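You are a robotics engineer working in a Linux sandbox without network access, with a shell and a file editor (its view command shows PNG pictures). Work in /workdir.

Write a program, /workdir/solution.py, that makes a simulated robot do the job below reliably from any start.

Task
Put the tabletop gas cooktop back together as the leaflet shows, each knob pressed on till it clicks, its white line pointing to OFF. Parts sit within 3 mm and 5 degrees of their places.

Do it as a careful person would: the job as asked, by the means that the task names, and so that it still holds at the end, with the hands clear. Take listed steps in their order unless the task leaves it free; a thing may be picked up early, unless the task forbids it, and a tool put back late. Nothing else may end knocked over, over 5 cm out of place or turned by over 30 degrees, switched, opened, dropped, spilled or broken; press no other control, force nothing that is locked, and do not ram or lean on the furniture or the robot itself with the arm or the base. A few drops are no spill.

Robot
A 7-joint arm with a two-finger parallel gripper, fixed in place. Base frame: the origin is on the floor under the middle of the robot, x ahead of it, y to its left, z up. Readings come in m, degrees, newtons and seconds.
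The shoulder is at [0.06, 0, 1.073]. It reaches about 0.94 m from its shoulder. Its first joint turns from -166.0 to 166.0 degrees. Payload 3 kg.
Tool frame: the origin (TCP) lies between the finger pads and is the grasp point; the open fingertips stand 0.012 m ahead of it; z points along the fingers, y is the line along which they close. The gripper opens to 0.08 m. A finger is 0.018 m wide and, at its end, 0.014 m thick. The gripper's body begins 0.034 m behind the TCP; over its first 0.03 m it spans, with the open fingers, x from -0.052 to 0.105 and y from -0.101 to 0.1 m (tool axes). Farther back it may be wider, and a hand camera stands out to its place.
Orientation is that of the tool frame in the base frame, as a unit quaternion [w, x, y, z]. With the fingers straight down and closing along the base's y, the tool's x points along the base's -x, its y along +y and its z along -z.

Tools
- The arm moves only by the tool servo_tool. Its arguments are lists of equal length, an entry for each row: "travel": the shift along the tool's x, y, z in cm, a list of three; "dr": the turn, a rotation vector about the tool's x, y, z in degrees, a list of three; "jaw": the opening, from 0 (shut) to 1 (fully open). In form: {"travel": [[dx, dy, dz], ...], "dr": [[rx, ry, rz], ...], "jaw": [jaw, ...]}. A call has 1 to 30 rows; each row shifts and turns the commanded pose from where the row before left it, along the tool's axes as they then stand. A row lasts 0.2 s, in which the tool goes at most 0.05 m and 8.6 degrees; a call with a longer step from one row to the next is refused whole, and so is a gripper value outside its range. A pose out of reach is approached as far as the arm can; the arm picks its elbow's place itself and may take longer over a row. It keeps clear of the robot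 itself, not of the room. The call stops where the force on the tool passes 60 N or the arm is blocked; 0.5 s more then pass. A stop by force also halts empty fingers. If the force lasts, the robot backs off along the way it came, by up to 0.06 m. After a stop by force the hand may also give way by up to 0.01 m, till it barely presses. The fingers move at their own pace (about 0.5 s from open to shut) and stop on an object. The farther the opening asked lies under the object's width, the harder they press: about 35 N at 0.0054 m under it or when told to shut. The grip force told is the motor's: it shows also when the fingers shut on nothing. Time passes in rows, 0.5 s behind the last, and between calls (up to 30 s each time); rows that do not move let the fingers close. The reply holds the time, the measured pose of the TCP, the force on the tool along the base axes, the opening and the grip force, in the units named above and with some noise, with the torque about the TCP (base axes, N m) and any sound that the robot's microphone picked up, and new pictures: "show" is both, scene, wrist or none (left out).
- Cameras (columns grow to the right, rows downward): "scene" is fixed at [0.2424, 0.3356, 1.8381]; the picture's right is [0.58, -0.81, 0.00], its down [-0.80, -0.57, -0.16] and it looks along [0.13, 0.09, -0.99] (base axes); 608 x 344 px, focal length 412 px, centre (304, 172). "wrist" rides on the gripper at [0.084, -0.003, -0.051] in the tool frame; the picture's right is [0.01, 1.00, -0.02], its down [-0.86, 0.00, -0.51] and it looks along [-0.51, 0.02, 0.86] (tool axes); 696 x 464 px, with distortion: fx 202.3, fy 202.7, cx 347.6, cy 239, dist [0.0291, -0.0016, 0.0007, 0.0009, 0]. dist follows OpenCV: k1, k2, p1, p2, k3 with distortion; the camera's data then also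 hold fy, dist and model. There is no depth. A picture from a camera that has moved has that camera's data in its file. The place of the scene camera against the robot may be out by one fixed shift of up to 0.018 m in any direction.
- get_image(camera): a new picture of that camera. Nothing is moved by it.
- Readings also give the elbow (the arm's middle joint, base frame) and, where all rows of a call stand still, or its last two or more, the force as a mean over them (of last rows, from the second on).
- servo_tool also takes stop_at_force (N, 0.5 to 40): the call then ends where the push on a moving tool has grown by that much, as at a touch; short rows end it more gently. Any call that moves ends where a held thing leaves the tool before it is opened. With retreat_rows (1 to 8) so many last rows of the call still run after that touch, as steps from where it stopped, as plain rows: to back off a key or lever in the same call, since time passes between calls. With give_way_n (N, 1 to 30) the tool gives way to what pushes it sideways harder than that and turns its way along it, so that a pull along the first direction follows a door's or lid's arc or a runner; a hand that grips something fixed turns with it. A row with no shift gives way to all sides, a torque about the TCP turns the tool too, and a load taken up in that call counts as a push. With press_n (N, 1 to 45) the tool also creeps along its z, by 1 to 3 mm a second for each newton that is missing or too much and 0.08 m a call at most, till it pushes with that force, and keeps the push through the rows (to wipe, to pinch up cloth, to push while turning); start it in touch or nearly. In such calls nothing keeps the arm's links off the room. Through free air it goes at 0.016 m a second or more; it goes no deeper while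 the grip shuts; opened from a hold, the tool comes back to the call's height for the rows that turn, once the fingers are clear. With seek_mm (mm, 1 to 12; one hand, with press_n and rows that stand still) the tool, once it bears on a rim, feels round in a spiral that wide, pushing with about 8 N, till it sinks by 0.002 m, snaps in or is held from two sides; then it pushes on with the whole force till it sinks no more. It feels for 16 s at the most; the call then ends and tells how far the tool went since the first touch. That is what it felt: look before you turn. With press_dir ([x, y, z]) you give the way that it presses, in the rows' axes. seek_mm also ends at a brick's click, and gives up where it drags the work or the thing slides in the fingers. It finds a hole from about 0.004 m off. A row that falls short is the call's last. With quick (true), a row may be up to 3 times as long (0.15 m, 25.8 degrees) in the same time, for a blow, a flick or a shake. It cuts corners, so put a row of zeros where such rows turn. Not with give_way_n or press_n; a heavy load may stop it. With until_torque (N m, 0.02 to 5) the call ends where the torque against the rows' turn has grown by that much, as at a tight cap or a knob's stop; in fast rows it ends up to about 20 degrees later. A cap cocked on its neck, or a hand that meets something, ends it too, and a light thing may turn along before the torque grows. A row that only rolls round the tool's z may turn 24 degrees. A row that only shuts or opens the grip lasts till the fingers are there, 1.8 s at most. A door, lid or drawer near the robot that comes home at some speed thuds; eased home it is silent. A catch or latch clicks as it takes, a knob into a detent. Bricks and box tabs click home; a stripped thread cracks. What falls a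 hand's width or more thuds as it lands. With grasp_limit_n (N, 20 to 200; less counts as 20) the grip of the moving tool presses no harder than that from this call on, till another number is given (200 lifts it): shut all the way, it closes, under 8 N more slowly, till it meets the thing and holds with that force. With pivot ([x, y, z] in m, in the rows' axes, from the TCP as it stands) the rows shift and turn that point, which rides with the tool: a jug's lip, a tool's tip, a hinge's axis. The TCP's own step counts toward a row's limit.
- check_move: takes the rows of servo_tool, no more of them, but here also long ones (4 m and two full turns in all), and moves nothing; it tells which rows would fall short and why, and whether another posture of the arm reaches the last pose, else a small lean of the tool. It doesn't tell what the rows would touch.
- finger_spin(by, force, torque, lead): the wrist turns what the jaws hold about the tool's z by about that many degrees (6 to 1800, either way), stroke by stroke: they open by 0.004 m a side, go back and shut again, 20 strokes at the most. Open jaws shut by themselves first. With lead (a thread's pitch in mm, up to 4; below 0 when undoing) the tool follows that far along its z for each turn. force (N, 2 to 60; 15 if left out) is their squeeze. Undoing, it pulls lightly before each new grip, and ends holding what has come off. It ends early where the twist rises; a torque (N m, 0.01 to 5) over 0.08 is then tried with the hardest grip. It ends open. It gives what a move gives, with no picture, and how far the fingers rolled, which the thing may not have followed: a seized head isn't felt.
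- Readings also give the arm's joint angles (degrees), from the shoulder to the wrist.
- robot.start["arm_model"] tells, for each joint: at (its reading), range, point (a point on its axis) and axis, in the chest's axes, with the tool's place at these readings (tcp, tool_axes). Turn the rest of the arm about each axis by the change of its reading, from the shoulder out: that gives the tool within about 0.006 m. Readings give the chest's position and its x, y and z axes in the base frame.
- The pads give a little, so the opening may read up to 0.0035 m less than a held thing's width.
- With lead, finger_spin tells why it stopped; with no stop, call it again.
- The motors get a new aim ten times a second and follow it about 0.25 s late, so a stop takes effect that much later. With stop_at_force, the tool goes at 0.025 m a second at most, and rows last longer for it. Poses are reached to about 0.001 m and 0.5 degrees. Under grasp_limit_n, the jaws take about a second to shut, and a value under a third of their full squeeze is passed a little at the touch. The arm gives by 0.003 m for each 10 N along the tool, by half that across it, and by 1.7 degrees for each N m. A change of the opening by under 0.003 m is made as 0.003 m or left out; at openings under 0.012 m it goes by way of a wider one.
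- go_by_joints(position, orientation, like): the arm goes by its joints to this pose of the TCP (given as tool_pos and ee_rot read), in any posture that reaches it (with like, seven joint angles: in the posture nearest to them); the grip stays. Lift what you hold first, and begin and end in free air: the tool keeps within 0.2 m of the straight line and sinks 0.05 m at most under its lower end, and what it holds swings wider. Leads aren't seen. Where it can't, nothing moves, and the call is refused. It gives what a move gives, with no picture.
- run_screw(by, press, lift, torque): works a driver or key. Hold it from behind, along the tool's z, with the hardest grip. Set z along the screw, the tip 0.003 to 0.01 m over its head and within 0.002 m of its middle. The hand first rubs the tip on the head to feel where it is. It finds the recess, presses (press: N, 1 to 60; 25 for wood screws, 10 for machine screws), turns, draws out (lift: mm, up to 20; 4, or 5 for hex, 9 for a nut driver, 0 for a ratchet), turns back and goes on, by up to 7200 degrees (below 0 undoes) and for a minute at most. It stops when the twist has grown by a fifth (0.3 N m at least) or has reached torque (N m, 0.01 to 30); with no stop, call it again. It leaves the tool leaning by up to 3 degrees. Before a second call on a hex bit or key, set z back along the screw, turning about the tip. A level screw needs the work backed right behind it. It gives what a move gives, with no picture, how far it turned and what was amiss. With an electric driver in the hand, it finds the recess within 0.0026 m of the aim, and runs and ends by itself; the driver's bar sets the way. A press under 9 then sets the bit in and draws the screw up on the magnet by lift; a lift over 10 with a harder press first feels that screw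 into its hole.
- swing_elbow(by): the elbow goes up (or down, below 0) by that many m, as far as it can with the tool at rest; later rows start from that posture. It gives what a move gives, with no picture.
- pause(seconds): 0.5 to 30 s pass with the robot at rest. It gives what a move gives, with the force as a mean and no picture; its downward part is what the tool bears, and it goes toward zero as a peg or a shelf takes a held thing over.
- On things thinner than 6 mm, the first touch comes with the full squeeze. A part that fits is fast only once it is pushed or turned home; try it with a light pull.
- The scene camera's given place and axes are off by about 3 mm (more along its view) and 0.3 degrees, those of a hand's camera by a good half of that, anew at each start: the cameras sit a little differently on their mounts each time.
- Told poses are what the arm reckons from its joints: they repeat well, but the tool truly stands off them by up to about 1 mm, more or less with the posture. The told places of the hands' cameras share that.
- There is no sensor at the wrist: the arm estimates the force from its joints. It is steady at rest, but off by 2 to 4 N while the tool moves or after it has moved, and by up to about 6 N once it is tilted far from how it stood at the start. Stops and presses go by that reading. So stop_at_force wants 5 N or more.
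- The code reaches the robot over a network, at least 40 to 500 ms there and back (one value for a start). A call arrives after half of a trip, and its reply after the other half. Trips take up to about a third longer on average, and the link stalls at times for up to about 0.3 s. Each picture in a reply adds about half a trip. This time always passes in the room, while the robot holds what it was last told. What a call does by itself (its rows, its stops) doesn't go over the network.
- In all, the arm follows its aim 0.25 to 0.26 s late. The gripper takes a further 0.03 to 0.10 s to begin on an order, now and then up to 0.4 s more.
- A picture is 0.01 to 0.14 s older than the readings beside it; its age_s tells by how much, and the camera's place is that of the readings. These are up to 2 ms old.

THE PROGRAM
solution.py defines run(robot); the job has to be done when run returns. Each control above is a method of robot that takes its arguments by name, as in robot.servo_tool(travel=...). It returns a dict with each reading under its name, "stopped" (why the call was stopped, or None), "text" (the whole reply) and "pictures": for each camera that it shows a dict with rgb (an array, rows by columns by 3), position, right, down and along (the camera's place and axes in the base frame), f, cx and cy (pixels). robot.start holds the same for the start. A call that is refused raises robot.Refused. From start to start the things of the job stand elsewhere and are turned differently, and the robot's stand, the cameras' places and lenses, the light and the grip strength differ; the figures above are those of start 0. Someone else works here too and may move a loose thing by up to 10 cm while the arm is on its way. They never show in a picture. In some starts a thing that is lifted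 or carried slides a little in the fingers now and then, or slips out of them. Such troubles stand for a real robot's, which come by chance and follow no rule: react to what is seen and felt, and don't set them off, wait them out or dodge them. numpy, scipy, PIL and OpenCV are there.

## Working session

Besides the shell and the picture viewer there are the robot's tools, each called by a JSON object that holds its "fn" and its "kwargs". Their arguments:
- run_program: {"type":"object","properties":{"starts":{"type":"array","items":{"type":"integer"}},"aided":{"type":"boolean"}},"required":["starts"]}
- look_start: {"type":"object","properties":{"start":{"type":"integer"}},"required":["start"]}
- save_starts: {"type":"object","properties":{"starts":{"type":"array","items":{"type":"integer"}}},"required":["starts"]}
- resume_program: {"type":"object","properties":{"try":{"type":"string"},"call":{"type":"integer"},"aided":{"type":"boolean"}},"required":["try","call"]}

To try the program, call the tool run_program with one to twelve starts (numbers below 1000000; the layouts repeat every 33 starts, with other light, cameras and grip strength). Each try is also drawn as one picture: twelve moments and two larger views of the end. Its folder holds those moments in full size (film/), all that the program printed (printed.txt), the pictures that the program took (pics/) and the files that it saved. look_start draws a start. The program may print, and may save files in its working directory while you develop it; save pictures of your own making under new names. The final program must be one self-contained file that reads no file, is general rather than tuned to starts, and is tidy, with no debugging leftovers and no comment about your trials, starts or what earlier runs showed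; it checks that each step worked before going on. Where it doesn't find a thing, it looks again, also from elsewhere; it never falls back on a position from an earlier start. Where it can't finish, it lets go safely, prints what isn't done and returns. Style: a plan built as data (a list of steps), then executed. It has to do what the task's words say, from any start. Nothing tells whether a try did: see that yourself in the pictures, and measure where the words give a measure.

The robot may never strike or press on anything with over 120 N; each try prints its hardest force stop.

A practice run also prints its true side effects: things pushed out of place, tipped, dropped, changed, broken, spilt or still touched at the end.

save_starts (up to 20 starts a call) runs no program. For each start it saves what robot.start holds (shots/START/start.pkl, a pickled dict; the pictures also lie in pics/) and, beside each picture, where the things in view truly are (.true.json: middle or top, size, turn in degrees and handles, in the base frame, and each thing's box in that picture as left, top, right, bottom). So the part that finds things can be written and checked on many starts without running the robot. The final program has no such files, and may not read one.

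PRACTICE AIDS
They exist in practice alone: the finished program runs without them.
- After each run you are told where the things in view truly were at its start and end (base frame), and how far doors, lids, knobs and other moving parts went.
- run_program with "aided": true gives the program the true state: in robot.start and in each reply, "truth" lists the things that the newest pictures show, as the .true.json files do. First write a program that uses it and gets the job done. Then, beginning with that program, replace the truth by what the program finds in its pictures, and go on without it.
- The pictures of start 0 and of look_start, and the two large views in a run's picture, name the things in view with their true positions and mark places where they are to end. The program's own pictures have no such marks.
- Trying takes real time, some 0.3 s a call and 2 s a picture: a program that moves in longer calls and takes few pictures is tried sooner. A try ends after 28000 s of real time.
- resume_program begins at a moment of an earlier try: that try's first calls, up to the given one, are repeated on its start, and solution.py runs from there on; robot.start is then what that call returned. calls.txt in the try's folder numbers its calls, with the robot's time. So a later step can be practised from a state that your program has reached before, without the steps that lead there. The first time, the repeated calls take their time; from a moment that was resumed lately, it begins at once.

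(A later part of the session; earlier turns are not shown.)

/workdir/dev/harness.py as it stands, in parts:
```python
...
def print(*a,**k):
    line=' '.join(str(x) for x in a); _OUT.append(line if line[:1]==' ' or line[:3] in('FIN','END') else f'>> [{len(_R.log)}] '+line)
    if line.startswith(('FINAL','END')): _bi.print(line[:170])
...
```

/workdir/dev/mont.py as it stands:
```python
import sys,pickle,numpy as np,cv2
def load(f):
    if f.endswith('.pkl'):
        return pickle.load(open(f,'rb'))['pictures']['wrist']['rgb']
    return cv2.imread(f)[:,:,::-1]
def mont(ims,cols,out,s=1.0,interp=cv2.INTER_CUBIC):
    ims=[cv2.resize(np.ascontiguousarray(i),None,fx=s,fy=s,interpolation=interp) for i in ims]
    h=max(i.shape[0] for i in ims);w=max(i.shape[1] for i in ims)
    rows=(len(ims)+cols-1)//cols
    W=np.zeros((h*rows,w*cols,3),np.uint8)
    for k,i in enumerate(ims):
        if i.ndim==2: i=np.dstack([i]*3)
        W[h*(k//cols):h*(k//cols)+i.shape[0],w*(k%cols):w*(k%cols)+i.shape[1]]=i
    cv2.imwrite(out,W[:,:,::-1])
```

```bash
cd /workdir && sed -n 1,330p src/e_job.py
```

```text
# ---------------------------------------------------------------------------- grasps

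@dataclass
class Grasp:
    tool: np.ndarray        # the tool in the part's frame
    width: float            # of the part between the fingers
    cost: float
    fits: bool = True       # whether the part can be fitted in this grasp, or only set down

    @property
    def opening(self):
        return min(self.width + 13, OPEN)


def grasps(shape):
    """Ways to take an upright part."""
    found = []

    def add(place, tips, heading, width, cost=0.0, fitting_pitch=45):
        """Grasps that close at a place, with the fingers' lowest corners at the height `tips`."""
        for pitch in (0, 10, -10, 20, -20, 30, -30, 40, -40, 48, -48):
            angle = np.radians(pitch)
            tcp = place + UP * (tips + FINGERTIPS * np.cos(angle) + 9 * abs(np.sin(angle)))
            tcp = tcp - direction(heading) * 3 * np.sin(angle)
            found.append(Grasp(hand_frame(tcp, heading, pitch), width, cost + (pitch / 20) ** 2 + abs(pitch) / 20,
                               abs(pitch) <= fitting_pitch))

    middle = np.zeros(3)
    if shape.kind == "bowl":
        for angle, side in itertools.product(range(0, 360, 15), (90, -90)):
            add(direction(angle) * (shape.radius - 1.5), 5.5, angle + side, 3, fitting_pitch=30)
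    elif shape.kind in ("head", "cap"):
        for heading in range(0, 360, 15):
            add(middle, 6.5, heading, 2 * shape.radius, fitting_pitch=20)
    elif shape.kind == "support":
        for angle, back in itertools.product((45, 135, 225, 315), (180, 0)):
            add(direction(angle) * (0.7 * shape.radius - 15), 40, angle + back, 7)
            add(direction(angle) * (shape.radius - 10), 38, angle + back, 7, cost=3)
    else:
        for heading in (90, 270):
            add(middle, 12.5, heading, 13, fitting_pitch=10)
            for end in (-10, 10):
                add(direction(90) * end, 12.5, heading, 13, cost=3, fitting_pitch=-1)
            add(middle, 10, heading - 90, 32, cost=1, fitting_pitch=-1)
        for heading in range(0, 360, 15):
            add(middle, 1.5, heading, 34, cost=3, fitting_pitch=-1)
    return found


# ---------------------------------------------------------------------------- the plan

@dataclass
class Step:
    name: str
    shape: Shape
    seat: tuple             # of the part's foot, in the cooktop's frame
    entry: float            # the height over the seat at which the part begins to engage
    on: Shape = FITTINGS    # what it has to be centred on
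    clicks: bool = False


PLAN = [
    Step("large drip bowl", LARGE_BOWL, (*LARGE_BURNER, 0), 16),
    Step("small drip bowl", SMALL_BOWL, (*SMALL_BURNER, 0), 16),
    Step("large burner head", LARGE_HEAD, (*LARGE_BURNER, 7), 9),
    Step("small burner head", SMALL_HEAD, (*SMALL_BURNER, 7), 9),
    Step("large burner cap", LARGE_CAP, (*LARGE_BURNER, 21.2), 7, on=LARGE_HEAD),
    Step("small burner cap", SMALL_CAP, (*SMALL_BURNER, 21.2), 7, on=SMALL_HEAD),
    Step("large pan support", LARGE_SUPPORT, (*LARGE_BURNER, 0), 18, on=LARGE_BOWL),
    Step("small pan support", SMALL_SUPPORT, (*SMALL_BURNER, 0), 18, on=SMALL_BOWL),
    Step("left knob", KNOB, (*LEFT_STEM, 2.2), 13, clicks=True),
    Step("right knob", KNOB, (*RIGHT_STEM, 2.2), 13, clicks=True),
]
ATTEMPTS = 8
PLAY = 0.9                  # how far off the middle of what it rests on a part may be set
SEEN = 0.6                  # the agreement from which a fit is believed


# ---------------------------------------------------------------------------- the job

class Job:
    def __init__(self, robot):
        self.arm = Arm(robot)
        self.cooktop = None
        self.parts = []
        self.held = None        # the part in the fingers
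        self.in_hand = None     # its pose in the tool frame
        self.grip = 0.0         # and the opening at which it was taken

    # ------------------------------------------------------------------ what is where

    def bodies(self, *without):
        return [(FITTINGS, self.cooktop)] + [(p.shape, p.pose) for p in self.parts
                                             if p not in without and p is not self.held]

    def relief(self, *without):
        return Relief(self.cooktop, self.bodies(*without))

    def wanted(self, shape):
        """How many parts of a shape aren't accounted for."""
        return sum(s.shape is shape for s in PLAN) - sum(p.shape is shape for p in self.parts)

    def spot(self, view, centre, half):
        """What may be missing parts in a view, around a centre."""
        relief, others = self.relief(), self.bodies()
        found = [part_at(shape, place, [view], relief, others)
                 for shape in dict.fromkeys(s.shape for s in PLAN) if self.wanted(shape)
                 for place in part_spots(shape, view, self.cooktop, centre, half, 4)]
        return [part for part in found if part.score > 0.45]

    def adopt(self, found):
        for part in sorted(found, key=lambda p: -p.score):
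            taken = any(gap(part.pose, p.pose) < 0.6 * min(part.shape.radius, p.shape.radius) + 8
                        for p in self.parts if not p.fitted)
            if self.wanted(part.shape) and not taken:
                self.parts.append(part)

    # ------------------------------------------------------------------ getting about

    def swept(self):
        """The points of the hand and its load, in the tool frame."""
        points = hand_points(max(self.arm.width, self.arm.opening))
        if self.held:
            points = np.vstack([points, apply(self.in_hand, self.held.shape.cloud[::3])])
        return points

    def travel(self, goal):
        """Goes up as far as needed, across and down to a pose."""
        start, points, relief = self.arm.aim, self.swept(), self.relief()
        middle = self.cooktop @ frame((0, -170, 0))
        front = [frame(middle[:3, 3] - p[:3, 3]) @ p for p in (start, goal)]
        routes = []
        for penalty, stops in ((0, []), (40, front[:1]), (40, front[1:]), (60, front)):
            corners = [shifted(p, UP * (self.cooktop[2, 3] - p[2, 3])) for p in [start, *stops, goal]]
            poses = corners[:1] + [p for a, b in zip(corners, corners[1:]) for p in self.arm.path(a, b, 10)]
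            cloud = np.array([apply(p, points) for p in poses])
            rise = max(14 - relief.headroom(cloud, 8), self.cooktop[2, 3] + 15 - cloud[..., 2].min())
            level = self.cooktop[2, 3] + rise
            corners = [shifted(p, UP * rise) for p in corners]
            corners[0][2, 3], corners[-1][2, 3] = max(level, start[2, 3]), max(level, goal[2, 3])
            if all(self.arm.slack(shifted(p, UP * rise)) > 1 for p in poses):
                routes.append((max(level, min(start[2, 3], goal[2, 3])) + penalty, corners))
                if level <= max(start[2, 3], goal[2, 3]) + 40:
                    break
        if not routes:
            raise Trouble("no clear way leads to the aim")
        for corner in min(routes, key=lambda r: r[0])[1]:
            if gap(corner, self.arm.aim) > 1.5 or angle_between(corner, self.arm.aim) > 1:
                self.arm.go(corner, 30 if self.held else 45)
        if gap(goal, self.arm.aim) > 1.5:
            self.arm.go(goal, 15, stop_at_force=12)

    def viewpoint(self, target, heading, elevation, distance, pitch=0.0):
        eye = target + distance * (UP * np.sin(np.radians(elevation))
                                   - direction(heading) * np.cos(np.radians(elevation)))
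        pose = hand_frame((0, 0, 0), heading, pitch)
        return shifted(pose, eye - apply(pose, self.arm.camera[:3, 3]))

    def look_at(self, target, turn=0.0, distance=190.0):
        """A view of a place, from as near and as steep as the arm can manage."""
        relief, points = self.relief(), hand_points(OPEN)
        self.arm.opening = OPEN
        for farther, swing, (elevation, pitch) in itertools.product(
                (1, 1.25, 1.6, 2), (turn, turn / 2), ((65, 0), (52, 0), (45, 10), (38, 20))):
            pose = self.viewpoint(target, self.arm.azimuth(target) + swing, elevation, distance * farther, pitch)
            if self.arm.reaches(pose, 12) and relief.headroom(apply(pose, points), 8) > 15:
                self.travel(pose)
                return self.arm.look()
        raise Trouble("the camera can't be brought to the place")

    # ------------------------------------------------------------------ finding things

    def find_cooktop(self):
        """Looks for the cooktop with the scene camera, then round about with the hand's."""
        arm = self.arm
        scene = View(arm.robot.get_image(camera="scene")["pictures"]["scene"])
        score, pose = find_cooktop(scene, arm.shoulder + (300, 0, 0))
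        azimuths = [arm.azimuth(pose[:3, 3])] if score > 0.4 else []
        for azimuth in azimuths + [0, 45, 90, 20, -25, -70]:
            arm.go(shifted(arm.pose, UP * max(0.0, arm.shoulder[2] + 40 - arm.pose[2, 3])))
            arm.go(hand_frame(arm.shoulder + direction(azimuth) * 490 + UP * 40, azimuth), 45)
            view = arm.look()
            score, pose = find_cooktop(view, arm.shoulder + direction(azimuth) * 650)
            if score > 0.55:
                self.cooktop = pose
                return
        raise Trouble("the cooktop isn't to be seen")

    def calibrate(self):
        """Measures the cooktop from all round, and with it how the camera truly sits on the hand."""
        target, back = apply(self.cooktop, (0, -25, 0)), bearing(self.cooktop[:, 1])
        views = []
        for turn, elevation, distance, pitch in ((0, 42, 230, 22), (-70, 68, 220, 0), (70, 68, 220, 0),
                                                 (165, 92, 200, -28)):
            pose = self.viewpoint(target, back + turn, elevation, distance, pitch)
            while self.arm.slack(pose) < 15:
                pose = shifted(pose, -direction(back) * 10)
            self.travel(pose)
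            views.append(self.arm.look())
        steps = np.arange(-12, 13, 1.5)
        start = best_starts(FITTINGS, [self.cooktop @ frame((0, 0, z)) for z in (-6, 0, 6)],
                            grid(steps, steps, [0]), views[1], 1.5)[0]
        pose = fit([FITTINGS, HOUSING], start, views, LEVEL, reaches=(7, 6, 5, 4, 3, 2),
                   camera_spread=(2, 2, 3, 0.2, 0.2, 0.2))
        if agreement(FITTINGS, pose, views) < 0.5:
            raise Trouble("the cooktop looks different from near")
        self.cooktop = pose
        pose = shifted(pose, UP * (self.feel_plate() - pose[2, 3]))
        self.cooktop = fit([FITTINGS], pose, views, (20, 20, 0.1, 0.01, 0.01, 10), reaches=(4, 3, 2, 2, 1.5, 1.5),
                           camera_spread=(2, 2, 3, 0.2, 0.2, 0.2))
        self.arm.correction = inverse(views[0].told) @ views[0].camera

    def feel_plate(self):
        """The height of the plate, felt with the fingertips."""
        pose = hand_frame(apply(self.cooktop, (0, -50, FINGERTIPS + 9)), bearing(self.cooktop[:, 1]))
        self.arm.opening = 14
        self.travel(pose)
        if not self.arm.feel(shifted(pose, -UP * 19), 6):
            raise Trouble("the plate isn't felt where it is seen")
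        return self.arm.pose[2, 3] - FINGERTIPS

    def survey(self):
        """Looks over the worktop for all loose parts."""
        self.arm.opening, found = OPEN, []
        back, views = bearing(self.cooktop[:, 1]), []
        on_the_left = apply(inverse(self.cooktop), self.arm.pose[:3, 3])[0] < 0
        for x in (-330, 0, 330) if on_the_left else (330, 0, -330):
            pose = hand_frame(apply(self.cooktop, (x, -100, 230)), back)
            while self.arm.slack(pose) < 15:
                pose = shifted(pose, -direction(back) * 10)
            self.travel(pose)
            views.append((self.arm.look(), apply(self.cooktop, (x * 1.15, -20, 0))))
        self.parts = [p for p in self.parts if p.fitted]
        for view, centre in views:
            found += self.spot(view, centre, (210, 250))
        self.adopt(found)

    def refresh(self, view):
        """Checks the loose parts that a view should show, and looks nearby for those that have gone."""
        for part in [p for p in self.parts if not p.fitted and p is not self.held]:
            others = self.bodies(part)
            if gap(part.pose, view.camera) > 330 or trace(part.shape, part.pose, view, others).share < 0.7:
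                continue
            again = refine(part.shape, part.pose, [view], self.relief(part), others)
            if again.score > SEEN - 0.15:
                continue
            self.parts.remove(part)
            self.adopt(self.spot(view, part.pose[:3, 3], (130, 130)))

    def measure(self, part, views):
        """Updates a loose part's pose from views of it, and tells whether they bear it out."""
        relief, others = self.relief(part), self.bodies(part)
        best = refine(part.shape, part.pose, views, relief, others)
        place = apply(part.pose, part.shape.middle)
        for tilted in (False, True):
            if best.score < 0.8:
                best = max(best, part_at(part.shape, place, views, relief, others, tilted), key=lambda p: p.score)
        if best.score > SEEN:
            if not part.shape.period:
                best.pose = best.pose @ frame(yaw=bearing((inverse(best.pose) @ part.pose)[:, 0]))
            part.pose, part.score = best.pose, best.score
        return best.score > SEEN

    def locate(self, step):
        """A loose part for a step, seen from near, and the views of it."""
        def nearest():
            return min((p for p in self.parts if p.shape is step.shape and not p.fitted),
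                       key=lambda p: gap(p.pose, self.cooktop @ frame(step.seat)), default=None)

        if not nearest():
            self.survey()
        for _ in range(3):
            part = nearest()
            if not part:
                break
            views = [self.look_at(part.pose[:3, 3], distance=150 + part.shape.radius)]
            if self.measure(part, views):
                if lean(part.pose) > 3:
                    views.append(self.look_at(part.pose[:3, 3], 60, 150 + part.shape.radius))
                    if not self.measure(part, views):
                        continue
                return part, views
            self.parts.remove(part)
            self.adopt(self.spot(views[0], part.pose[:3, 3], (130, 130)))
        raise Trouble("it isn't where it was seen")

    # ------------------------------------------------------------------ choosing a grasp

    def strain(self, tool, points, relief):
        """What speaks against a pose of the hand; infinite where it can't be taken."""
        if not self.arm.reaches(tool):
            return np.inf
        room = relief.room(apply(tool, points))
        return ({8: 0, 5: 0.7, 3: 3, 1: 10, 0: np.inf}[room] + abs(self.arm.twist(tool)) / 120
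                + (max(0.0, 25 - self.arm.slack(tool)) / 10) ** 2)

    def seats(self, step):
        """The poses in which a step's part is in its place."""
        return [self.cooktop @ frame(step.seat, yaw) for yaw in range(0, 360, step.shape.period or 15)]

    def rests(self, part):
        """Poses at a free place on the board, near the arm, where a part can be set down."""
        relief, reach = self.relief(part), part.shape.radius + 22
        disc = grid(np.arange(-reach, reach, 5), np.arange(-reach, reach, 5), [BOARD_LEVEL + 1])
        disc = disc[np.hypot(disc[:, 0], disc[:, 1]) < reach]
        spots = grid(np.arange(-400, 401, 20), np.arange(-180, 100, 10), [0])
        spots = spots[(np.abs(spots[:, :2] - BOARD_MIDDLE) < BOARD - part.shape.radius - 5).all(1)]
        free = [apply(self.cooktop, s + UP * BOARD_LEVEL) for s in spots
                if relief.headroom(apply(self.cooktop, disc + s)) > 0]
        free.sort(key=lambda s: np.linalg.norm(s - self.arm.shoulder) + 0.3 * np.linalg.norm(s - part.pose[:3, 3]))
        back = bearing(self.cooktop[:, 0])
        return [frame(s, back + yaw) for s in free[:12:4] for yaw in range(0, 360, 30)]

    def best_goal(self, goals, in_hand, opening, relief, enough=0.0):
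        """The easiest of a part's goal poses for the way it is held, and its strain."""
        points, best = hand_points(opening), (np.inf, None)
        tools = [(goal, goal @ inverse(in_hand)) for goal in goals]
        for goal, tool in sorted(tools, key=lambda g: abs(self.arm.twist(g[1]))):
            if abs(self.arm.twist(tool)) / 120 < best[0]:
                best = min(best, (self.strain(tool, points, relief), goal), key=lambda b: b[0])
        return best

    def choose_grasp(self, step, part):
        """The easiest grasp in which the part can be fitted or, failing that, set down nearer."""
        here, there = self.relief(part), self.relief(part, *self.under(step))
        options = []
        for grasp in grasps(part.shape):
            tool = part.pose @ grasp.tool
            if self.arm.reaches(tool):
```

```bash
cd /workdir && sed -n '330,$p' src/e_job.py; cat dev/harness.py
```

```text
            if self.arm.reaches(tool):
                points = hand_points(grasp.opening)
                cost = grasp.cost + self.strain(tool, points, here)
                if cost < np.inf and not part.shape.holds(apply(grasp.tool, points)).any():
                    options.append((cost, grasp))
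        best, seats, rests = (np.inf, None, False), self.seats(step), None
        for cost, grasp in sorted(options, key=lambda o: o[0]):
            if grasp.fits and cost < best[0]:
                strain = self.best_goal(seats, inverse(grasp.tool), grasp.opening, there)[0]
                best = min(best, (cost + strain, grasp, True), key=lambda b: b[0])
        for cost, grasp in sorted(options, key=lambda o: o[0]):
            if cost + 8 < best[0]:
                rests = rests or self.rests(part)
                strain = self.best_goal(rests, inverse(grasp.tool), grasp.opening, here)[0]
                best = min(best, (cost + 8 + strain, grasp, False), key=lambda b: b[0])
        if best[1] is None:
            raise Trouble("the hand can't get at it")
        return best[1:]

    # ------------------------------------------------------------------ picking up

    def pick(self, part, grasp, views):
        arm, planned = self.arm, part.pose
        tool = part.pose @ grasp.tool
        self.travel(shifted(tool, UP * max(45.0, self.cooktop[2, 3] + 30 - tool[2, 3])))
        view = arm.look()
        if not self.measure(part, views + [view]) or gap(part.pose, planned) > 6:
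            raise Trouble("it has been moved")
        self.refresh(view)
        tool = part.pose @ grasp.tool
        if not self.relief(part).room(apply(tool, hand_points(grasp.opening))):
            raise Trouble("something has come in the way")
        arm.opening = grasp.opening
        arm.go(shifted(tool, UP * 22), 15, stop_at_force=12)
        if arm.move(tool, 3, stop_at_force=9) and gap(arm.pose, tool) > 2.5:
            raise Trouble("the fingers met something on the way down")
        arm.set_opening(0)
        if abs(arm.width - grasp.width + 0.5) > 2.5:
            arm.set_opening(grasp.opening)
            raise Trouble("the fingers didn't close on it")
        self.held, self.in_hand, self.grip = part, inverse(arm.pose) @ part.pose, arm.width
        arm.go(shifted(arm.aim, UP * 25), 8)
        self.check_hold()

    def check_hold(self):
        """Measures how the part sits in the fingers now, and gives the view."""
        view, shape, others = self.arm.look(), self.held.shape, self.bodies()
        tool = view.tool
        expected = tool @ self.in_hand

        def fitted(start, spread, handicap):
            pose = fit([shape], start, [view], spread, others, tool[:3, :3], tool[:3, 3], expected)
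            return agreement(shape, pose, [view], others) - handicap, pose

        fits = [fitted(expected, (4, 1, 4, 0.4, 0.4, 0.4), 0), fitted(expected, (6, 1, 6, 4, 10, 4), 0.03)]
        if max(f[0] for f in fits) < 0.75:
            turns = [turned(expected, tool[:3, 1] * a, tool[:3, 3]) for a in range(-42, 43, 6)]
            shifts = grid(np.arange(-14, 15, 1.5), [0], np.arange(-8, 15, 1.5)) @ tool[:3, :3].T
            fits += [fitted(start, (10, 1, 10, 4, 25, 4), 0.05)
                     for start in best_starts(shape, turns, shifts, view, 1.5, others)]
        score, pose = max(fits, key=lambda f: f[0])
        if score < SEEN - 0.15:
            raise Trouble("it isn't seen in the fingers")
        self.in_hand = inverse(tool) @ pose
        return view

    # ------------------------------------------------------------------ putting down

    def tool_over(self, goal, height):
        """The pose of the tool at which the held part is at a height over a goal."""
        return shifted(goal, UP * height) @ inverse(self.in_hand)

    def miss(self, goal):
        """How far the held part is beside, and how far over, a goal."""
        error = (self.arm.pose @ self.in_hand - goal)[:3, 3]
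        return np.hypot(*error[:2]), error[2]

    def release(self):
        part, self.held = self.held, None
        part.pose = self.arm.pose @ self.in_hand
        self.arm.set_opening(self.grip + 14)
        self.arm.go(shifted(self.arm.aim, UP * 30), 10)

    def set_down(self):
        """Puts the held part on a free place of the board."""
        goal = self.best_goal(self.rests(self.held), self.in_hand, self.grip + 14, self.relief())[1]
        if goal is None:
            raise Trouble("there is no room to set it down")
        self.travel(self.tool_over(goal, 25))
        self.check_hold()
        self.arm.go(self.tool_over(goal, 8), 10, stop_at_force=12)
        self.arm.feel(self.tool_over(goal, -5))
        self.release()

    def under(self, step):
        return [p for p in self.parts if p.fitted and p.shape is step.on]

    def aim(self, step, goal, view):
        """The goal, moved to where a view shows the thing that the part has to go into or round."""
        under = self.under(step)
        base = under[0].pose if under else self.cooktop
        others = self.bodies(*under)[0 if under else 1:] + [(self.held.shape, view.tool @ self.in_hand)]
        seen = fit([step.on], base, [view], (1, 1, 0.3, 0.01, 0.01, 0.05), others, reaches=(3, 2, 1.5))
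        centre = apply(seen, step.seat)
        if under:
            off = (apply(self.cooktop, step.seat) - seen[:3, 3]) * (1, 1, 0)
            centre = seen[:3, 3] + unit(off) * min(np.linalg.norm(off), PLAY)
        return shifted(goal, (centre - goal[:3, 3]) * (1, 1, 0))

    def place(self, step):
        """Brings the held part over its seat, lowers it in and lets go."""
        arm = self.arm
        goal = self.best_goal(self.seats(step), self.in_hand, self.grip + 14, self.relief(*self.under(step)))[1]
        if goal is None:
            raise Trouble("it can't be fitted as it is held")
        self.travel(self.tool_over(goal, step.entry + 22))
        self.check_hold()
        for _ in range(4):
            arm.go(self.tool_over(goal, step.entry + 5), 8, stop_at_force=12)
            goal = self.aim(step, goal, self.check_hold())
            if self.miss(goal)[0] < 2:
                break
        arm.go(self.tool_over(goal, step.entry + 2), 4, stop_at_force=12)
        if step.clicks:
            self.press_home(goal)
        else:
            self.lower(goal)
        self.release()

    def lower(self, goal):
        """Lowers the held part onto its seat, and once more where it has come off the middle."""
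        for last in (False, False, True):
            self.arm.feel(self.tool_over(goal, -0.3))
            beside, over = self.miss(goal)
            if over > 2.5:
                raise Trouble("it didn't sink into its seat")
            if last or beside < 0.7:
                return
            self.arm.feel(self.tool_over(goal, 3))

    def press_home(self, goal):
        """Presses the held knob on, a little harder each time, till a click is heard."""
        arm, clicks, free = self.arm, self.arm.clicks, self.arm.push
        arm.feel(self.tool_over(goal, 0))
        if self.miss(goal)[1] > 5:
            raise Trouble("it didn't slip onto its stem")
        while arm.clicks == clicks and arm.push - free < 50 and gap(arm.aim, arm.pose) < 40:
            if arm.move(shifted(arm.aim, -UP * (3 if arm.push - free < 38 else 1.5)), 1.6):
                break
            if self.miss(goal)[1] < -8:
                raise Trouble("it slid through the fingers")
        arm.move(shifted(arm.aim, UP * (arm.pose - arm.aim)[2, 3]), 5)
        if arm.clicks == clicks and not arm.feel(shifted(arm.aim, UP * 8), 6):
            raise Trouble("it didn't click")

    def follow_cooktop(self, views):
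        """Notes it where views show that the cooktop has been shifted, with all that is on it."""
        shapes, others = [FITTINGS, HOUSING], self.bodies()[1:]
        pose = fit(shapes, self.cooktop, views, (5, 5, 0.1, 0.01, 0.01, 2), others, reaches=(8, 6, 4, 3, 2, 1.5))
        before, after = (np.mean([agreement(s, p, views, others) for s in shapes]) for p in (self.cooktop, pose))
        if after > max(before + 0.15, 0.5):
            for part in self.parts:
                if part.fitted:
                    part.pose = pose @ inverse(self.cooktop) @ part.pose
            self.cooktop = pose
        return before, after, pose

    def sits(self, step, part, views):
        """Whether views show a part in its place; if so, its pose is noted."""
        others = self.bodies(part)
        seat = min(self.seats(step), key=lambda s: angle_between(s, part.pose))
        flat = fit([part.shape], seat, views, (2, 2, 0.3, 0.2, 0.2, 3), others, reaches=(4, 3, 2, 1.5))
        free = fit([part.shape], flat, views, LYING, others)
        score = agreement(part.shape, flat, views, others)
        good = (score > max(SEEN - 0.1, agreement(part.shape, free, views, others) - 0.12)
                and gap(flat, seat) < 2.6 and angle_between(flat, seat) < 4
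                and (part.shape is not KNOB or stripe_contrast(flat, views) > stripe_contrast(flat @ frame(yaw=180), views)))
        if good:
            part.pose, part.score = flat, score
        return good

    def confirm(self, step, part):
        """Looks whether a part that was let go sits in its place, from another side if in doubt."""
        seat, views = apply(self.cooktop, step.seat), []
        for turn in (0, 60):
            views.append(self.look_at(seat, turn, 140 + part.shape.radius))
            self.follow_cooktop(views)
            if self.sits(step, part, views):
                part.fitted = step
                return
        part.fitted = None
        raise Trouble("it doesn't sit in its place")

    # ------------------------------------------------------------------ the steps

    def prepare(self):
        self.find_cooktop()
        self.calibrate()
        self.survey()

    def install(self, step):
        while not self.held:
            part, views = self.locate(step)
            grasp, fits = self.choose_grasp(step, part)
            self.pick(part, grasp, views)
            if not fits:
                self.set_down()
                raise Trouble("it had to be set down for a better grasp")
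        part = self.held
        self.place(step)
        self.confirm(step, part)

    def recover(self):
        """Frees the hand after trouble, and notes where a part that has slipped out went."""
        arm = self.arm
        if gap(arm.aim, arm.pose) > 2.5:
            arm.move(arm.pose, 5)
        if self.held:
            arm.servo([arm.aim] * 2)
            if arm.width < self.grip - 2.5:
                part, self.held = self.held, None
                part.pose = self.relief(part).rested(part.shape, arm.pose @ self.in_hand)
        if self.cooktop is not None and arm.pose[2, 3] < self.cooktop[2, 3] + 80:
            arm.move(shifted(arm.pose, UP * 30), 8, stop_at_force=15)

    def attempt(self, name, action, *arguments):
        """Does something, anew after each trouble, and tells whether it worked."""
        for _ in range(ATTEMPTS):
            try:
                action(*arguments)
                return True
            except (Trouble, self.arm.robot.Refused) as trouble:
                print(f"{name}: {trouble}")
                self.recover()
        return False

    def open_steps(self):
        return [step for step in PLAN if not any(p.fitted is step for p in self.parts)]

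    def withdraw(self):
        """Puts down what is still held and takes the hand clear."""
        arm = self.arm
        if self.held and not self.attempt("setting down", self.set_down) and self.held:
            arm.move(shifted(arm.pose, -UP * 200), 5, stop_at_force=8)
            self.release()
        if self.cooktop is not None:
            arm.move(shifted(arm.pose, UP * max(0.0, self.cooktop[2, 3] + 200 - arm.pose[2, 3])))


def run(robot):
    job = Job(robot)
    if job.attempt("finding the cooktop", job.prepare):
        for step in PLAN:
            if not job.attempt(step.name, job.install, step):
                break
    job.withdraw()
    for step in job.open_steps():
        print(f"not done: {step.name}")


# ======================= development harness =======================
import pickle as _pk, time as _tm, traceback as _tb
import builtins as _bi
_OUT=[]
def print(*a,**k):
    line=' '.join(str(x) for x in a); _OUT.append(line if line[:1]==' ' or line[:3] in('FIN','END') else f'>> [{len(_R.log)}] '+line)
    if line.startswith(('FINAL','END')): _bi.print(line[:170])
np.set_printoptions(precision=1, suppress=True, linewidth=170)
_SKIP=('t','tool_pos','ee_rot','contact_force','ft_torque','width','finger_force','joint angles','elbow','chest position','chest axes','taken','mean force','stops so far')
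class _Rec:
    def __init__(s, robot):
        s.r=robot; s.start=robot.start; s.Refused=robot.Refused; s.log=[]; s.truth=robot.start.get('truth'); s.t=0; s.known={}; s.job=None; s.fmax=0
        s.note(s.truth)
    def note(s,truth):
        for t in truth or []:
            c=np.array(t['centre'])*1000; key=t['name']
            if key=='cooktop knob':
                continue
            old=s.known.get(key); s.known[key]=t
            held=s.job and s.job.held and _name(s.job.held.shape)==key
            if held: t['held']=True
            if old is not None and not held and not old.get('held') and (np.linalg.norm(np.array(old['centre'])*1000-c)>3 or abs(old['tilt']-t['tilt'])>3):
                print(f'      [{len(s.log)}] !!MOVED',key,old['centre'],old['tilt'],'->',t['centre'],t['tilt'])
    def __getattr__(s, name):
        def call(**kw):
            out=getattr(s.r,name)(**kw); s.log.append((name,kw,{k:v for k,v in out.items() if k!='pictures'}))
            if out.get('truth'): s.truth=out['truth']; s.note(s.truth)
            s.t=out.get('t',s.t)
            if 'contact_force' in out: s.fmax=max(s.fmax,np.linalg.norm(out['contact_force']))
            extra=[l[:170] for l in out['text'].split('\n') if l.split(':')[0] not in _SKIP and not l.startswith('joints allow') and 'as much as was asked' not in l]
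            if extra: print(f'      [{len(s.log)}] ##',name,{k:v for k,v in kw.items() if k not in('travel','dr','jaw')},extra,out.get('contact_force'),out.get('width'))
            return out
        return call
def _name(shape):
    return 'cooktop knob' if shape is KNOB else next(s.name for s in PLAN if s.shape is shape)
def _err(shape,pose):
    T=[t for t in (_R.truth or []) if t['name']==_name(shape)]
    if not T: return ''
    c=apply(pose,shape.middle); t=min(T,key=lambda t:np.linalg.norm(np.array(t['centre'])*1000-c))
    per=shape.period or 1e-9
    return f"ERR {c-np.array(t['centre'])*1000} tilt {lean(pose):.1f}/{t['tilt']}"+(f" dyaw {(bearing(pose[:,0])-t['yaw']+per/2)%per-per/2:.1f}" if shape.period else '')
def _loc(job,pose):
    l=inverse(job.cooktop)@pose; return f"at {l[:3,3]} yaw {bearing(l[:,0]):.0f} lean {lean(l):.1f}"
def _wrap(name,after):
    f=getattr(Job,name,None)
    if f is None: return
    def g(self,*a,**k):
        _R.job=self
        t=_tm.process_time(); before=None if self.in_hand is None else self.in_hand.copy()
        out=f(self,*a,**k)
        print(f'  [{len(_R.log)} t={_R.t:.0f} cpu={_tm.process_time()-t:.1f}] {name}',after(self,a,out,before)); return out
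    setattr(Job,name,g)
def _hold(j,a,o,b):
    d=j.in_hand@inverse(b); sl=' !!SLIDE' if np.linalg.norm(apply(j.in_hand,j.held.shape.middle)-apply(b,j.held.shape.middle))>2.2 or np.linalg.norm(rotation_vector(d))>3 else ''
    return f"w={j.arm.width:.1f} score {agreement(j.held.shape,o.tool@j.in_hand,[o],j.bodies()):.2f} d={j.in_hand[:3,3]-b[:3,3]} r={rotation_vector(d)} {_err(j.held.shape,o.tool@j.in_hand)} {_loc(j,o.tool@j.in_hand)}{sl}"
def _truez():
    t=_R.known.get('cooktop board'); return '' if t is None else f"true z {t['foot_top_z'][1]*1000+50:.0f}"
_wrap('find_cooktop',lambda j,a,o,b:f"{j.cooktop[:3,3]} {bearing(j.cooktop[:,0]):.2f}")
_wrap('feel_plate',lambda j,a,o,b:f"{o:.1f} seen {j.cooktop[2,3]:.1f} {_truez()}")
_wrap('calibrate',lambda j,a,o,b:f"{j.cooktop[:3,3]} {bearing(j.cooktop[:,0]):.2f} cam {j.arm.correction[:3,3]} {rotation_vector(j.arm.correction)*10}/10deg")
_wrap('survey',lambda j,a,o,b:''.join(f"\n      {_name(p.shape)} {p.score:.2f} {_loc(j,p.pose)} {_err(p.shape,p.pose)}" for p in j.parts if not p.fitted))
_wrap('measure',lambda j,a,o,b:f"{_name(a[0].shape)} {o} {a[0].score:.2f} {_loc(j,a[0].pose)} {_err(a[0].shape,a[0].pose)}")
_wrap('choose_grasp',lambda j,a,o,b:f"w={o[0].width:.0f} cost {o[0].cost:.1f} fits={o[1]} at {o[0].tool[:3,3]} twist {j.arm.twist(a[1].pose@o[0].tool):.0f} tilt {lean(a[1].pose@o[0].tool@FINGERS_DOWN):.0f} slack {j.arm.slack(a[1].pose@o[0].tool):.0f}")
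_wrap('follow_cooktop',lambda j,a,o,b:f"{o[0]:.2f} {o[1]:.2f} {_loc(j,o[2])}")
_wrap('check_hold',_hold)
_wrap('aim',lambda j,a,o,b:f"goal {(inverse(j.cooktop)@o)[:2,3]-a[0].seat[:2]} off {(j.arm.pose@j.in_hand-o)[:3,3]} twist {j.arm.twist(j.arm.pose):.0f} slack {j.arm.slack(j.arm.pose):.0f}")
_wrap('sits',lambda j,a,o,b:f"{a[0].name} {o} {a[1].score:.2f} off {(inverse(j.cooktop)@a[1].pose)[:3,3]-a[0].seat} {_err(a[1].shape,a[1].pose)}")
_wrap('press_home',lambda j,a,o,b:' '.join(f"{l[2]['tool_pos'][2]*1000-j.cooktop[2,3]:.1f}:{l[2]['contact_force'][2]:.0f}{'*' if 'heard' in l[2]['text'] else ''}" for l in _R.log[-12:] if 'tool_pos' in l[2]))
_rel=Job.release
def _release(self,*a,**k):
    print(f'  [{len(_R.log)}] release',_loc(self,self.arm.pose@self.in_hand),'F',self.arm.reading['contact_force']); return _rel(self,*a,**k)
Job.release=_release
def _final():
    j=_R.job
    if j is None or j.cooktop is None or not _R.truth: return
    pose=hand_frame(apply(j.cooktop,(0,-110,230)),bearing(j.cooktop[:,1]))
    j.arm.move(pose); _R.get_image(camera='wrist'); out=[]; ok=True
    for s in PLAN:
        want=apply(j.cooktop,s.seat+s.shape.middle); T=[t for t in _R.truth if t['name']==_name(s.shape)]
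        if not T: out.append(s.name+' unseen'); ok=False; continue
        t=min(T,key=lambda t:np.linalg.norm(np.array(t['centre'])*1000-want)); e=np.array(t['centre'])*1000-want; per=s.shape.period or 1e-9
        dy=(t['yaw']-bearing(j.cooktop[:,0])+per/2)%per-per/2
        ok&=np.linalg.norm(e)<3 and t['tilt']<5 and abs(dy)<5
        out.append(f"{np.hypot(*e[:2]):.1f}/{e[2]:.0f}"+(f"/t{t['tilt']}" if t['tilt'] else '')+(f"/y{dy:.0f}" if s.shape.period else ''))
    print('FINAL','OK' if ok and j.arm.clicks>=2 else 'BAD',' '.join(out),'clicks',j.arm.clicks)
_run=run
def run(robot):
    global _R
    _R=_Rec(robot)
    try: _run(_R); _final()
    except Exception: print(_tb.format_exc())
    finally:
        if getattr(robot,'replay',0) is not True: _pk.dump(({k:v for k,v in robot.start.items() if k!='pictures'},_R.log),open('log.pkl','wb'))
        print('END cpu',round(_tm.process_time()),'calls',len(_R.log),'t',round(_R.t),'fmax',round(_R.fmax))
        if getattr(robot,'replay',0) is not True: open('trace.txt','w').write('\n'.join(_OUT)+'\n')
```

```bash
cd /workdir && df -h . | tail -1; nproc; free -g | head -2; ls runs/010_start3; cat dev/rl.py dev/s.sh dev/calls.py; grep -h SLIDE runs/00[6-9]*/trace.txt runs/010*/trace.txt 2>/dev/null | cut -c1-200 | head -50
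```

```text
/dev/vda        252G  1.5G   80G   2% /
2
               total        used        free      shared  buff/cache   available
Mem:               3           0           3           0           0           3
calls.txt
film.png
log.pkl
printed.txt
solution.py
trace.txt
"""load a run's log with its pictures"""
import pickle,glob,json,os,numpy as np,cv2,sys
sys.path.insert(0,'/workdir/dev')
from mont import mont
def rdir(r):
    return r if os.path.isdir(r) else sorted(glob.glob(f'/workdir/runs/{r}*'))[-1]
def pic(f):
    d=json.load(open(f[:-4]+'.json')); d=dict(d); d['rgb']=np.ascontiguousarray(cv2.imread(f)[:,:,::-1]); return d
def files(r):
    r=rdir(r); start,log=pickle.load(open(r+'/log.pkl','rb')); m={}
    for cam in('wrist','scene'):
        fs=sorted(glob.glob(f'{r}/pics/*_{cam}.png'),key=lambda f:int(os.path.basename(f).split('_')[0]))
        m[0,cam]=fs[0] if fs else None
        idx=[i+1 for i,l in enumerate(log) if l[0]=='get_image' and l[1]['camera']==cam]
        for i,f in zip(idx,fs[1:]): m[i,cam]=f
    return start,log,m
def im(r,n,cam='wrist'):
    m=files(r)[2]; k=max(i for i,c in m if c==cam and i<=n); a=cv2.imread(m[k,cam])[:,:,::-1]
    return a[::-1,::-1] if cam=='wrist' else a
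#!/bin/bash
# short digest of runs: troubles, moves, slides
for d in runs/$1*; do echo "== $d"; grep -E '^>>|!!|##|FINAL|END|Traceback|Error|fits=False' $d/trace.txt | grep -v 'not done' | grep -v "heard: snap'\]" | cut -c1-${2:-170}; done
import sys; sys.path.insert(0,'/workdir/dev')
from rl import *
np.set_printoptions(precision=1,suppress=True,linewidth=200)
start,log,m=files(sys.argv[1]); a,b=int(sys.argv[2]),int(sys.argv[3])
for i in range(a,b+1):
    n,kw,o=log[i-1]
    if n=='get_image':
        t=[x for x in o.get('truth') or [] if 'tabletop' in x['name']]
        print(i,'pic',t and (t[0]['centre'],t[0]['yaw'])); continue
    print(i,len(kw['travel']),'sum',np.sum(kw['travel'],0)*10,'jaw %.2f'%kw['jaw'][0],kw.get('stop_at_force',''),'->',np.array(o['tool_pos'])*1000,'F',np.array(o['contact_force']),'w %.1f'%(o['width']*1000),(o['stopped'] or '')[:40])
  [277 t=437 cpu=0.2] check_hold w=12.4 score 0.85 d=[-1.7 -0.1  1. ] r=[ 0.1 -4.9 -1. ] ERR [-1.5  0.3 -0.6] tilt 4.8/0 dyaw 0.5 at [ 44.1 -89.8  20. ] yaw 1 lean 4.8 !!SLIDE
  [342 t=526 cpu=0.0] check_hold w=12.4 score 0.95 d=[ 1.4 -0.1 -0.8] r=[0.3 5.  0.4] ERR [ 0.4 -0.1 -0.5] tilt 4.9/5 dyaw 0.3 at [ 299.3 -180.3  -23.9] yaw 150 lean 4.9 !!SLIDE
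  [216 t=398 cpu=0.1] check_hold w=31.0 score 0.75 d=[ 7.6 -2.  -7.6] r=[ 1.3 51.9 -3.7] ERR [ 0.3  0.3 -1.2] tilt 52.2/0 dyaw 2.4 at [251.6 -42.2 -21. ] yaw 149 lean 52.2 !!SLIDE
  [31 t=65 cpu=0.1] check_hold w=3.3 score 0.83 d=[-2.   0.8 -1.2] r=[-0.  -0.3 -0.2] ERR [ 0.3 -0.3  0.2] tilt 0.2/0 at [-316.4 -134.4  -25. ] yaw 80 lean 0.2 !!SLIDE
  [153 t=241 cpu=0.0] check_hold w=42.2 score 0.97 d=[-0.1  0.   2.8] r=[ 0.1  0.1 -0. ] ERR [ 0.   0.2 -0.1] tilt 0.3/0 at [114.5  30.4  47.6] yaw 75 lean 0.3 !!SLIDE
  [174 t=268 cpu=0.3] check_hold w=6.7 score 0.77 d=[ 2.3 -0.1  2. ] r=[-0.   2.2  0.1] ERR [-0.3 -0.9 -0.1] tilt 2.3/3 dyaw 0.2 at [-103.6   28.3   37.8] yaw 90 lean 2.3 !!SLIDE
  [187 t=269 cpu=0.1] check_hold w=6.8 score 0.92 d=[3.3 0.2 3.1] r=[-0.2  3.8  0. ] ERR [0.6 0.2 0.7] tilt 3.8/4 dyaw 0.3 at [-102.7   27.6   36.7] yaw 90 lean 3.8 !!SLIDE
  [252 t=329 cpu=0.1] check_hold w=12.2 score 0.86 d=[-1.5  0.1  0.8] r=[-0.  -5.   0.2] ERR [-0.1  0.3 -1.5] tilt 4.5/1 dyaw -0.2 at [ 44.7 -89.5  18.7] yaw -0 lean 4.5 !!SLIDE
  [275 t=364 cpu=0.1] check_hold w=12.2 score 0.74 d=[ 1.6 -1.1 -0.8] r=[ 2.5  1.7 -0.2] ERR [-0.5  0.3 -0.4] tilt 3.1/0 dyaw 0.3 at [ 43.6 -86.1  19.9] yaw 0 lean 3.1 !!SLIDE
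  [218 t=297 cpu=0.2] check_hold w=11.8 score 0.92 d=[0.7 0.  8. ] r=[-0.   0.8  0.1] ERR [-1.3  1.1  0.5] tilt 1.0/1 dyaw 0.3 at [-44.9 -89.4  28.9] yaw 0 lean 1.0 !!SLIDE
  [220 t=299 cpu=0.0] check_hold w=11.8 score 0.90 d=[-0.9  0.   0.5] r=[-0.3 -4.2 -0.4] ERR [-1.2  1.   0.5] tilt 4.1/0 dyaw 0.6 at [-44.7 -88.2  20. ] yaw 0 lean 4.1 !!SLIDE
  [243 t=408 cpu=0.0] check_hold w=12.0 score 0.78 d=[-0.8  0.   0.3] r=[-0.2 -4.1  0.6] ERR [-0.1  0.1  0.7] tilt 4.2/0 dyaw -0.5 at [ 45.3 -87.4  19.8] yaw -1 lean 4.2 !!SLIDE
```

{"fn": "save_starts", "kwargs": {"starts": [33,34,35,36,37,38,39,40,41,42,43,44,66,67,68,69,70,71,72,73]}}

```text
shots/33: start.pkl, pics/000_scene.true.json, pics/000_wrist.true.json
shots/34: start.pkl, pics/000_scene.true.json, pics/000_wrist.true.json
shots/35: start.pkl, pics/000_scene.true.json, pics/000_wrist.true.json
shots/36: start.pkl, pics/000_scene.true.json, pics/000_wrist.true.json
shots/37: start.pkl, pics/000_scene.true.json, pics/000_wrist.true.json
shots/38: start.pkl, pics/000_scene.true.json, pics/000_wrist.true.json
shots/39: start.pkl, pics/000_scene.true.json, pics/000_wrist.true.json
shots/40: start.pkl, pics/000_scene.true.json, pics/000_wrist.true.json
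shots/41: start.pkl, pics/000_scene.true.json, pics/000_wrist.true.json
shots/42: start.pkl, pics/000_scene.true.json, pics/000_wrist.true.json
shots/43: start.pkl, pics/000_scene.true.json, pics/000_wrist.true.json
shots/44: start.pkl, pics/000_scene.true.json, pics/000_wrist.true.json
shots/66: start.pkl, pics/000_scene.true.json, pics/000_wrist.true.json
shots/67: start.pkl, pics/000_scene.true.json, pics/000_wrist.true.json
shots/68: start.pkl, pics/000_scene.true.json, pics/000_wrist.true.json
shots/69: start.pkl, pics/000_scene.true.json, pics/000_wrist.true.json
shots/70: start.pkl, pics/000_scene.true.json, pics/000_wrist.true.json
shots/71: start.pkl, pics/000_scene.true.json, pics/000_wrist.true.json
shots/72: start.pkl, pics/000_scene.true.json, pics/000_wrist.true.json
shots/73: start.pkl, pics/000_scene.true.json, pics/000_wrist.true.json
```

```bash
cd /workdir && python - <<'E'
import json,glob
for s in sorted(int(p.split('/')[1]) for p in glob.glob('shots/*')):
    T=json.load(open(f'shots/{s}/pics/000_scene.true.json'))
    T=T if isinstance(T,list) else T.get('things',T)
    tl=[(t['name'],t['tilt']) for t in T if t.get('tilt',0)>2 and 'leaflet' not in t['name']]
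    print(s,len(T),tl)
print(json.dumps(T[0]))
print([t['name'] for t in T])
E
```

```text
0 10 []
1 10 []
2 10 []
3 12 [('cooktop knob', 26)]
4 10 [('cooktop knob', 16)]
5 10 []
6 10 [('cooktop knob', 22)]
7 12 []
8 12 []
9 10 []
10 10 []
11 12 []
33 12 []
34 10 []
35 12 []
36 12 [('cooktop knob', 26)]
37 10 [('cooktop knob', 14)]
38 10 []
39 12 [('cooktop knob', 22)]
40 12 []
41 12 []
42 10 []
43 12 []
44 12 []
66 12 []
67 12 []
68 10 []
69 12 [('cooktop knob', 21)]
70 12 [('cooktop knob', 15)]
71 12 []
72 10 [('cooktop knob', 22)]
73 12 []
{"name": "large drip bowl", "centre": [0.274, 0.483, 0.759], "size": [0.128, 0.128, 0.018], "yaw": -53.0, "tilt": 0, "foot_top_z": [0.75, 0.768], "box": [187, 124, 230, 166]}
['large drip bowl', 'large burner head', 'large burner cap', 'large pan support', 'small drip bowl', 'small burner head', 'small burner cap', 'small pan support', 'cooktop knob', 'cooktop knob', 'tabletop gas cooktop', 'cooktop board']
```

```bash
cd /workdir && python - <<'E'
import pickle,glob,numpy as np
np.set_printoptions(precision=2,suppress=True,linewidth=200)
D=[];S=[]
for f in sorted(glob.glob('runs/010*/log.pkl')):
    st,log=pickle.load(open(f,'rb')); prev=st
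    for n,kw,o in log:
        if n!='servo_tool': continue
        tr=np.array(kw['travel'])*10
        d=(np.array(o['tool_pos'])-np.array(prev['tool_pos']))*1000
        if len(tr)==1 and abs(tr).max()<1e-6 and kw['jaw'][0]>0: D.append(np.r_[d,prev['contact_force']])
        prev=o
D=np.array(D); print(len(D)); print(D[:25]); print(D.std(0))
E
python dev/calls.py 010_start11 205 232
```

```text
92
[[ 0.1  0.1 -0.8 -1.1  0.2  1.4]
 [ 0.   0.   0.   0.   1.4 -1.1]
 [-0.1  0.  -0.2 -1.5  0.   0.4]
 [ 0.1  0.   0.2  2.1  0.9 -0.2]
 [-0.1  0.2  0.1 -0.2 -1.5 -1.5]
 [ 0.   0.   0.1  1.   0.4 -0.4]
 [ 0.1  0.1 -0.9 -0.8 -0.2 -0.4]
 [ 0.   0.   0.2  0.6  1.2 -0.5]
 [-0.1  0.2 -1.   0.4 -1.7 -1.1]
 [ 0.  -0.1  0.   3.8  3.1 -1.3]
 [ 0.   0.   0.  -0.1  2.6  0.1]
 [ 0.   0.  -0.1  0.   0.   0. ]
 [-0.1  0.1  0.  -0.2  0.1 -0.8]
 [ 0.  -0.1 -1.1 -1.4  0.1  1.9]
 [ 0.  -0.1  0.  -0.7  0.5 -1.1]
 [-0.7 -0.4 -0.2  2.3  1.9 -0.4]
 [ 0.  -0.1  0.1 -1.6 -0.2 -2.6]
 [ 0.   0.1  0.  -0.7 -0.3  0.8]
 [ 0.  -0.1 -0.8 -0.9  0.  -1.2]
 [-0.1  0.   0.  -0.4  0.8 -1.7]
 [ 0.1 -0.1  0.  -1.6  0.6 -1. ]
 [ 0.  -0.4 -1.1  0.3 -0.1  2. ]
 [ 0.1 -0.1 -1.   0.8 -0.4  1.3]
 [-0.1  0.1 -1.2  1.3 -0.5 -0.4]
 [-0.1  0.2 -1.1 -0.3  1.7  1.7]]
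[0.27 0.21 0.5  1.73 1.55 2.17]
205 4 sum [ -0.8   0.  -30. ] jaw 0.26  -> [695.5  98.2 884.4] F [0.8 0.8 0.6] w 20.7 
206 6 sum [-22.5  -4.9 -49.1] jaw 1.00  -> [715.8  87.  934.1] F [ 1.5 -0.3 -0.4] w 79.9 
207 pic ([0.67, 0.192, 0.786], -79.0)
208 13 sum [-64.4 538.5  49.3] jaw 1.00  -> [512.  605.5 884.4] F [ 0.6 -0.1  1.1] w 79.9 
209 3 sum [ 0.2  0.2 33.2] jaw 1.00 12 -> [511.9 605.3 852. ] F [1.  1.3 0.8] w 79.9 
210 pic ([0.67, 0.192, 0.786], -79.0)
211 7 sum [11.  -7.6 18.5] jaw 1.00  -> [506.3 593.  834.1] F [0.4 0.4 1.3] w 79.9 
212 pic ([0.67, 0.192, 0.786], -79.0)
213 3 sum [ 0.6 -0.4 33.3] jaw 0.33 12 -> [505.7 592.8 800.4] F [1.1 0.3 1.1] w 25.5 
214 8 sum [ 0.2 -0.1 22.1] jaw 0.33 9 -> [506.2 592.5 778.2] F [ 1.  -0.1  1.5] w 25.5 
215 1 sum [0. 0. 0.] jaw 0.00  -> [506.1 592.4 777.8] F [ 1.  -0.1  1. ] w 12.2 
216 4 sum [ -0.2  -0.1 -25. ] jaw 0.00  -> [505.9 592.1 802.5] F [0.1 0.2 0.2] w 12.2 
217 pic ([0.67, 0.192, 0.786], -79.0)
218 2 sum [ -0.4  -0.4 -57.9] jaw 0.00  -> [505.7 592.3 860. ] F [-0.3  0.3 -0.7] w 12.2 
219 13 sum [  -4.6 -379.4   -2.8] jaw 0.00  -> [570.2 218.2 864.1] F [0.7 0.9 0.2] w 12.2 
220 pic ([0.67, 0.192, 0.786], -79.0)
221 3 sum [-1.   0.1 17.7] jaw 0.00 12 -> [571.6 218.2 846.1] F [0.  0.5 0.6] w 12.2 
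222 pic ([0.67, 0.192, 0.786], -79.0)
223 1 sum [0.  0.4 2.6] jaw 0.00 12 -> [571.5 218.2 844.4] F [ 0.6 -0.2  0.4] w 12.2 
224 11 sum [-0.1  0.2 15. ] jaw 0.00 7.0 -> [571.6 218.3 831. ] F [-1.1 -0.6  2.7] w 12.2 stopped in row 11: the force on the tool
225 2 sum [0. 0. 3.] jaw 0.00  -> [572.1 218.6 831. ] F [-0.9 -0.9  7.1] w 12.2 
226 2 sum [0. 0. 3.] jaw 0.00  -> [572.  218.6 830.9] F [-4.5 -2.6 14.6] w 12.2 
227 2 sum [0. 0. 3.] jaw 0.00  -> [572.  218.6 830.8] F [-7.  -3.7 21.2] w 12.2 
228 2 sum [0. 0. 3.] jaw 0.00  -> [572.1 218.6 830.8] F [-9.5 -4.7 28. ] w 12.2 
229 2 sum [0. 0. 3.] jaw 0.00  -> [572.1 218.6 830.7] F [-11.8  -5.8  34.4] w 12.2 
230 2 sum [0. 0. 3.] jaw 0.00  -> [572.4 218.7 829.6] F [-10.3  -3.6  37.9] w 12.2 
231 2 sum [0. 0. 3.] jaw 0.00  -> [572.4 218.7 827.4] F [-11.1  -4.6  38.4] w 12.2 
232 4 sum [ -0.   -0.  -17.4] jaw 0.00  -> [572.4 218.7 827.5] F [4.4 1.9 1.1] w 12.2 
```

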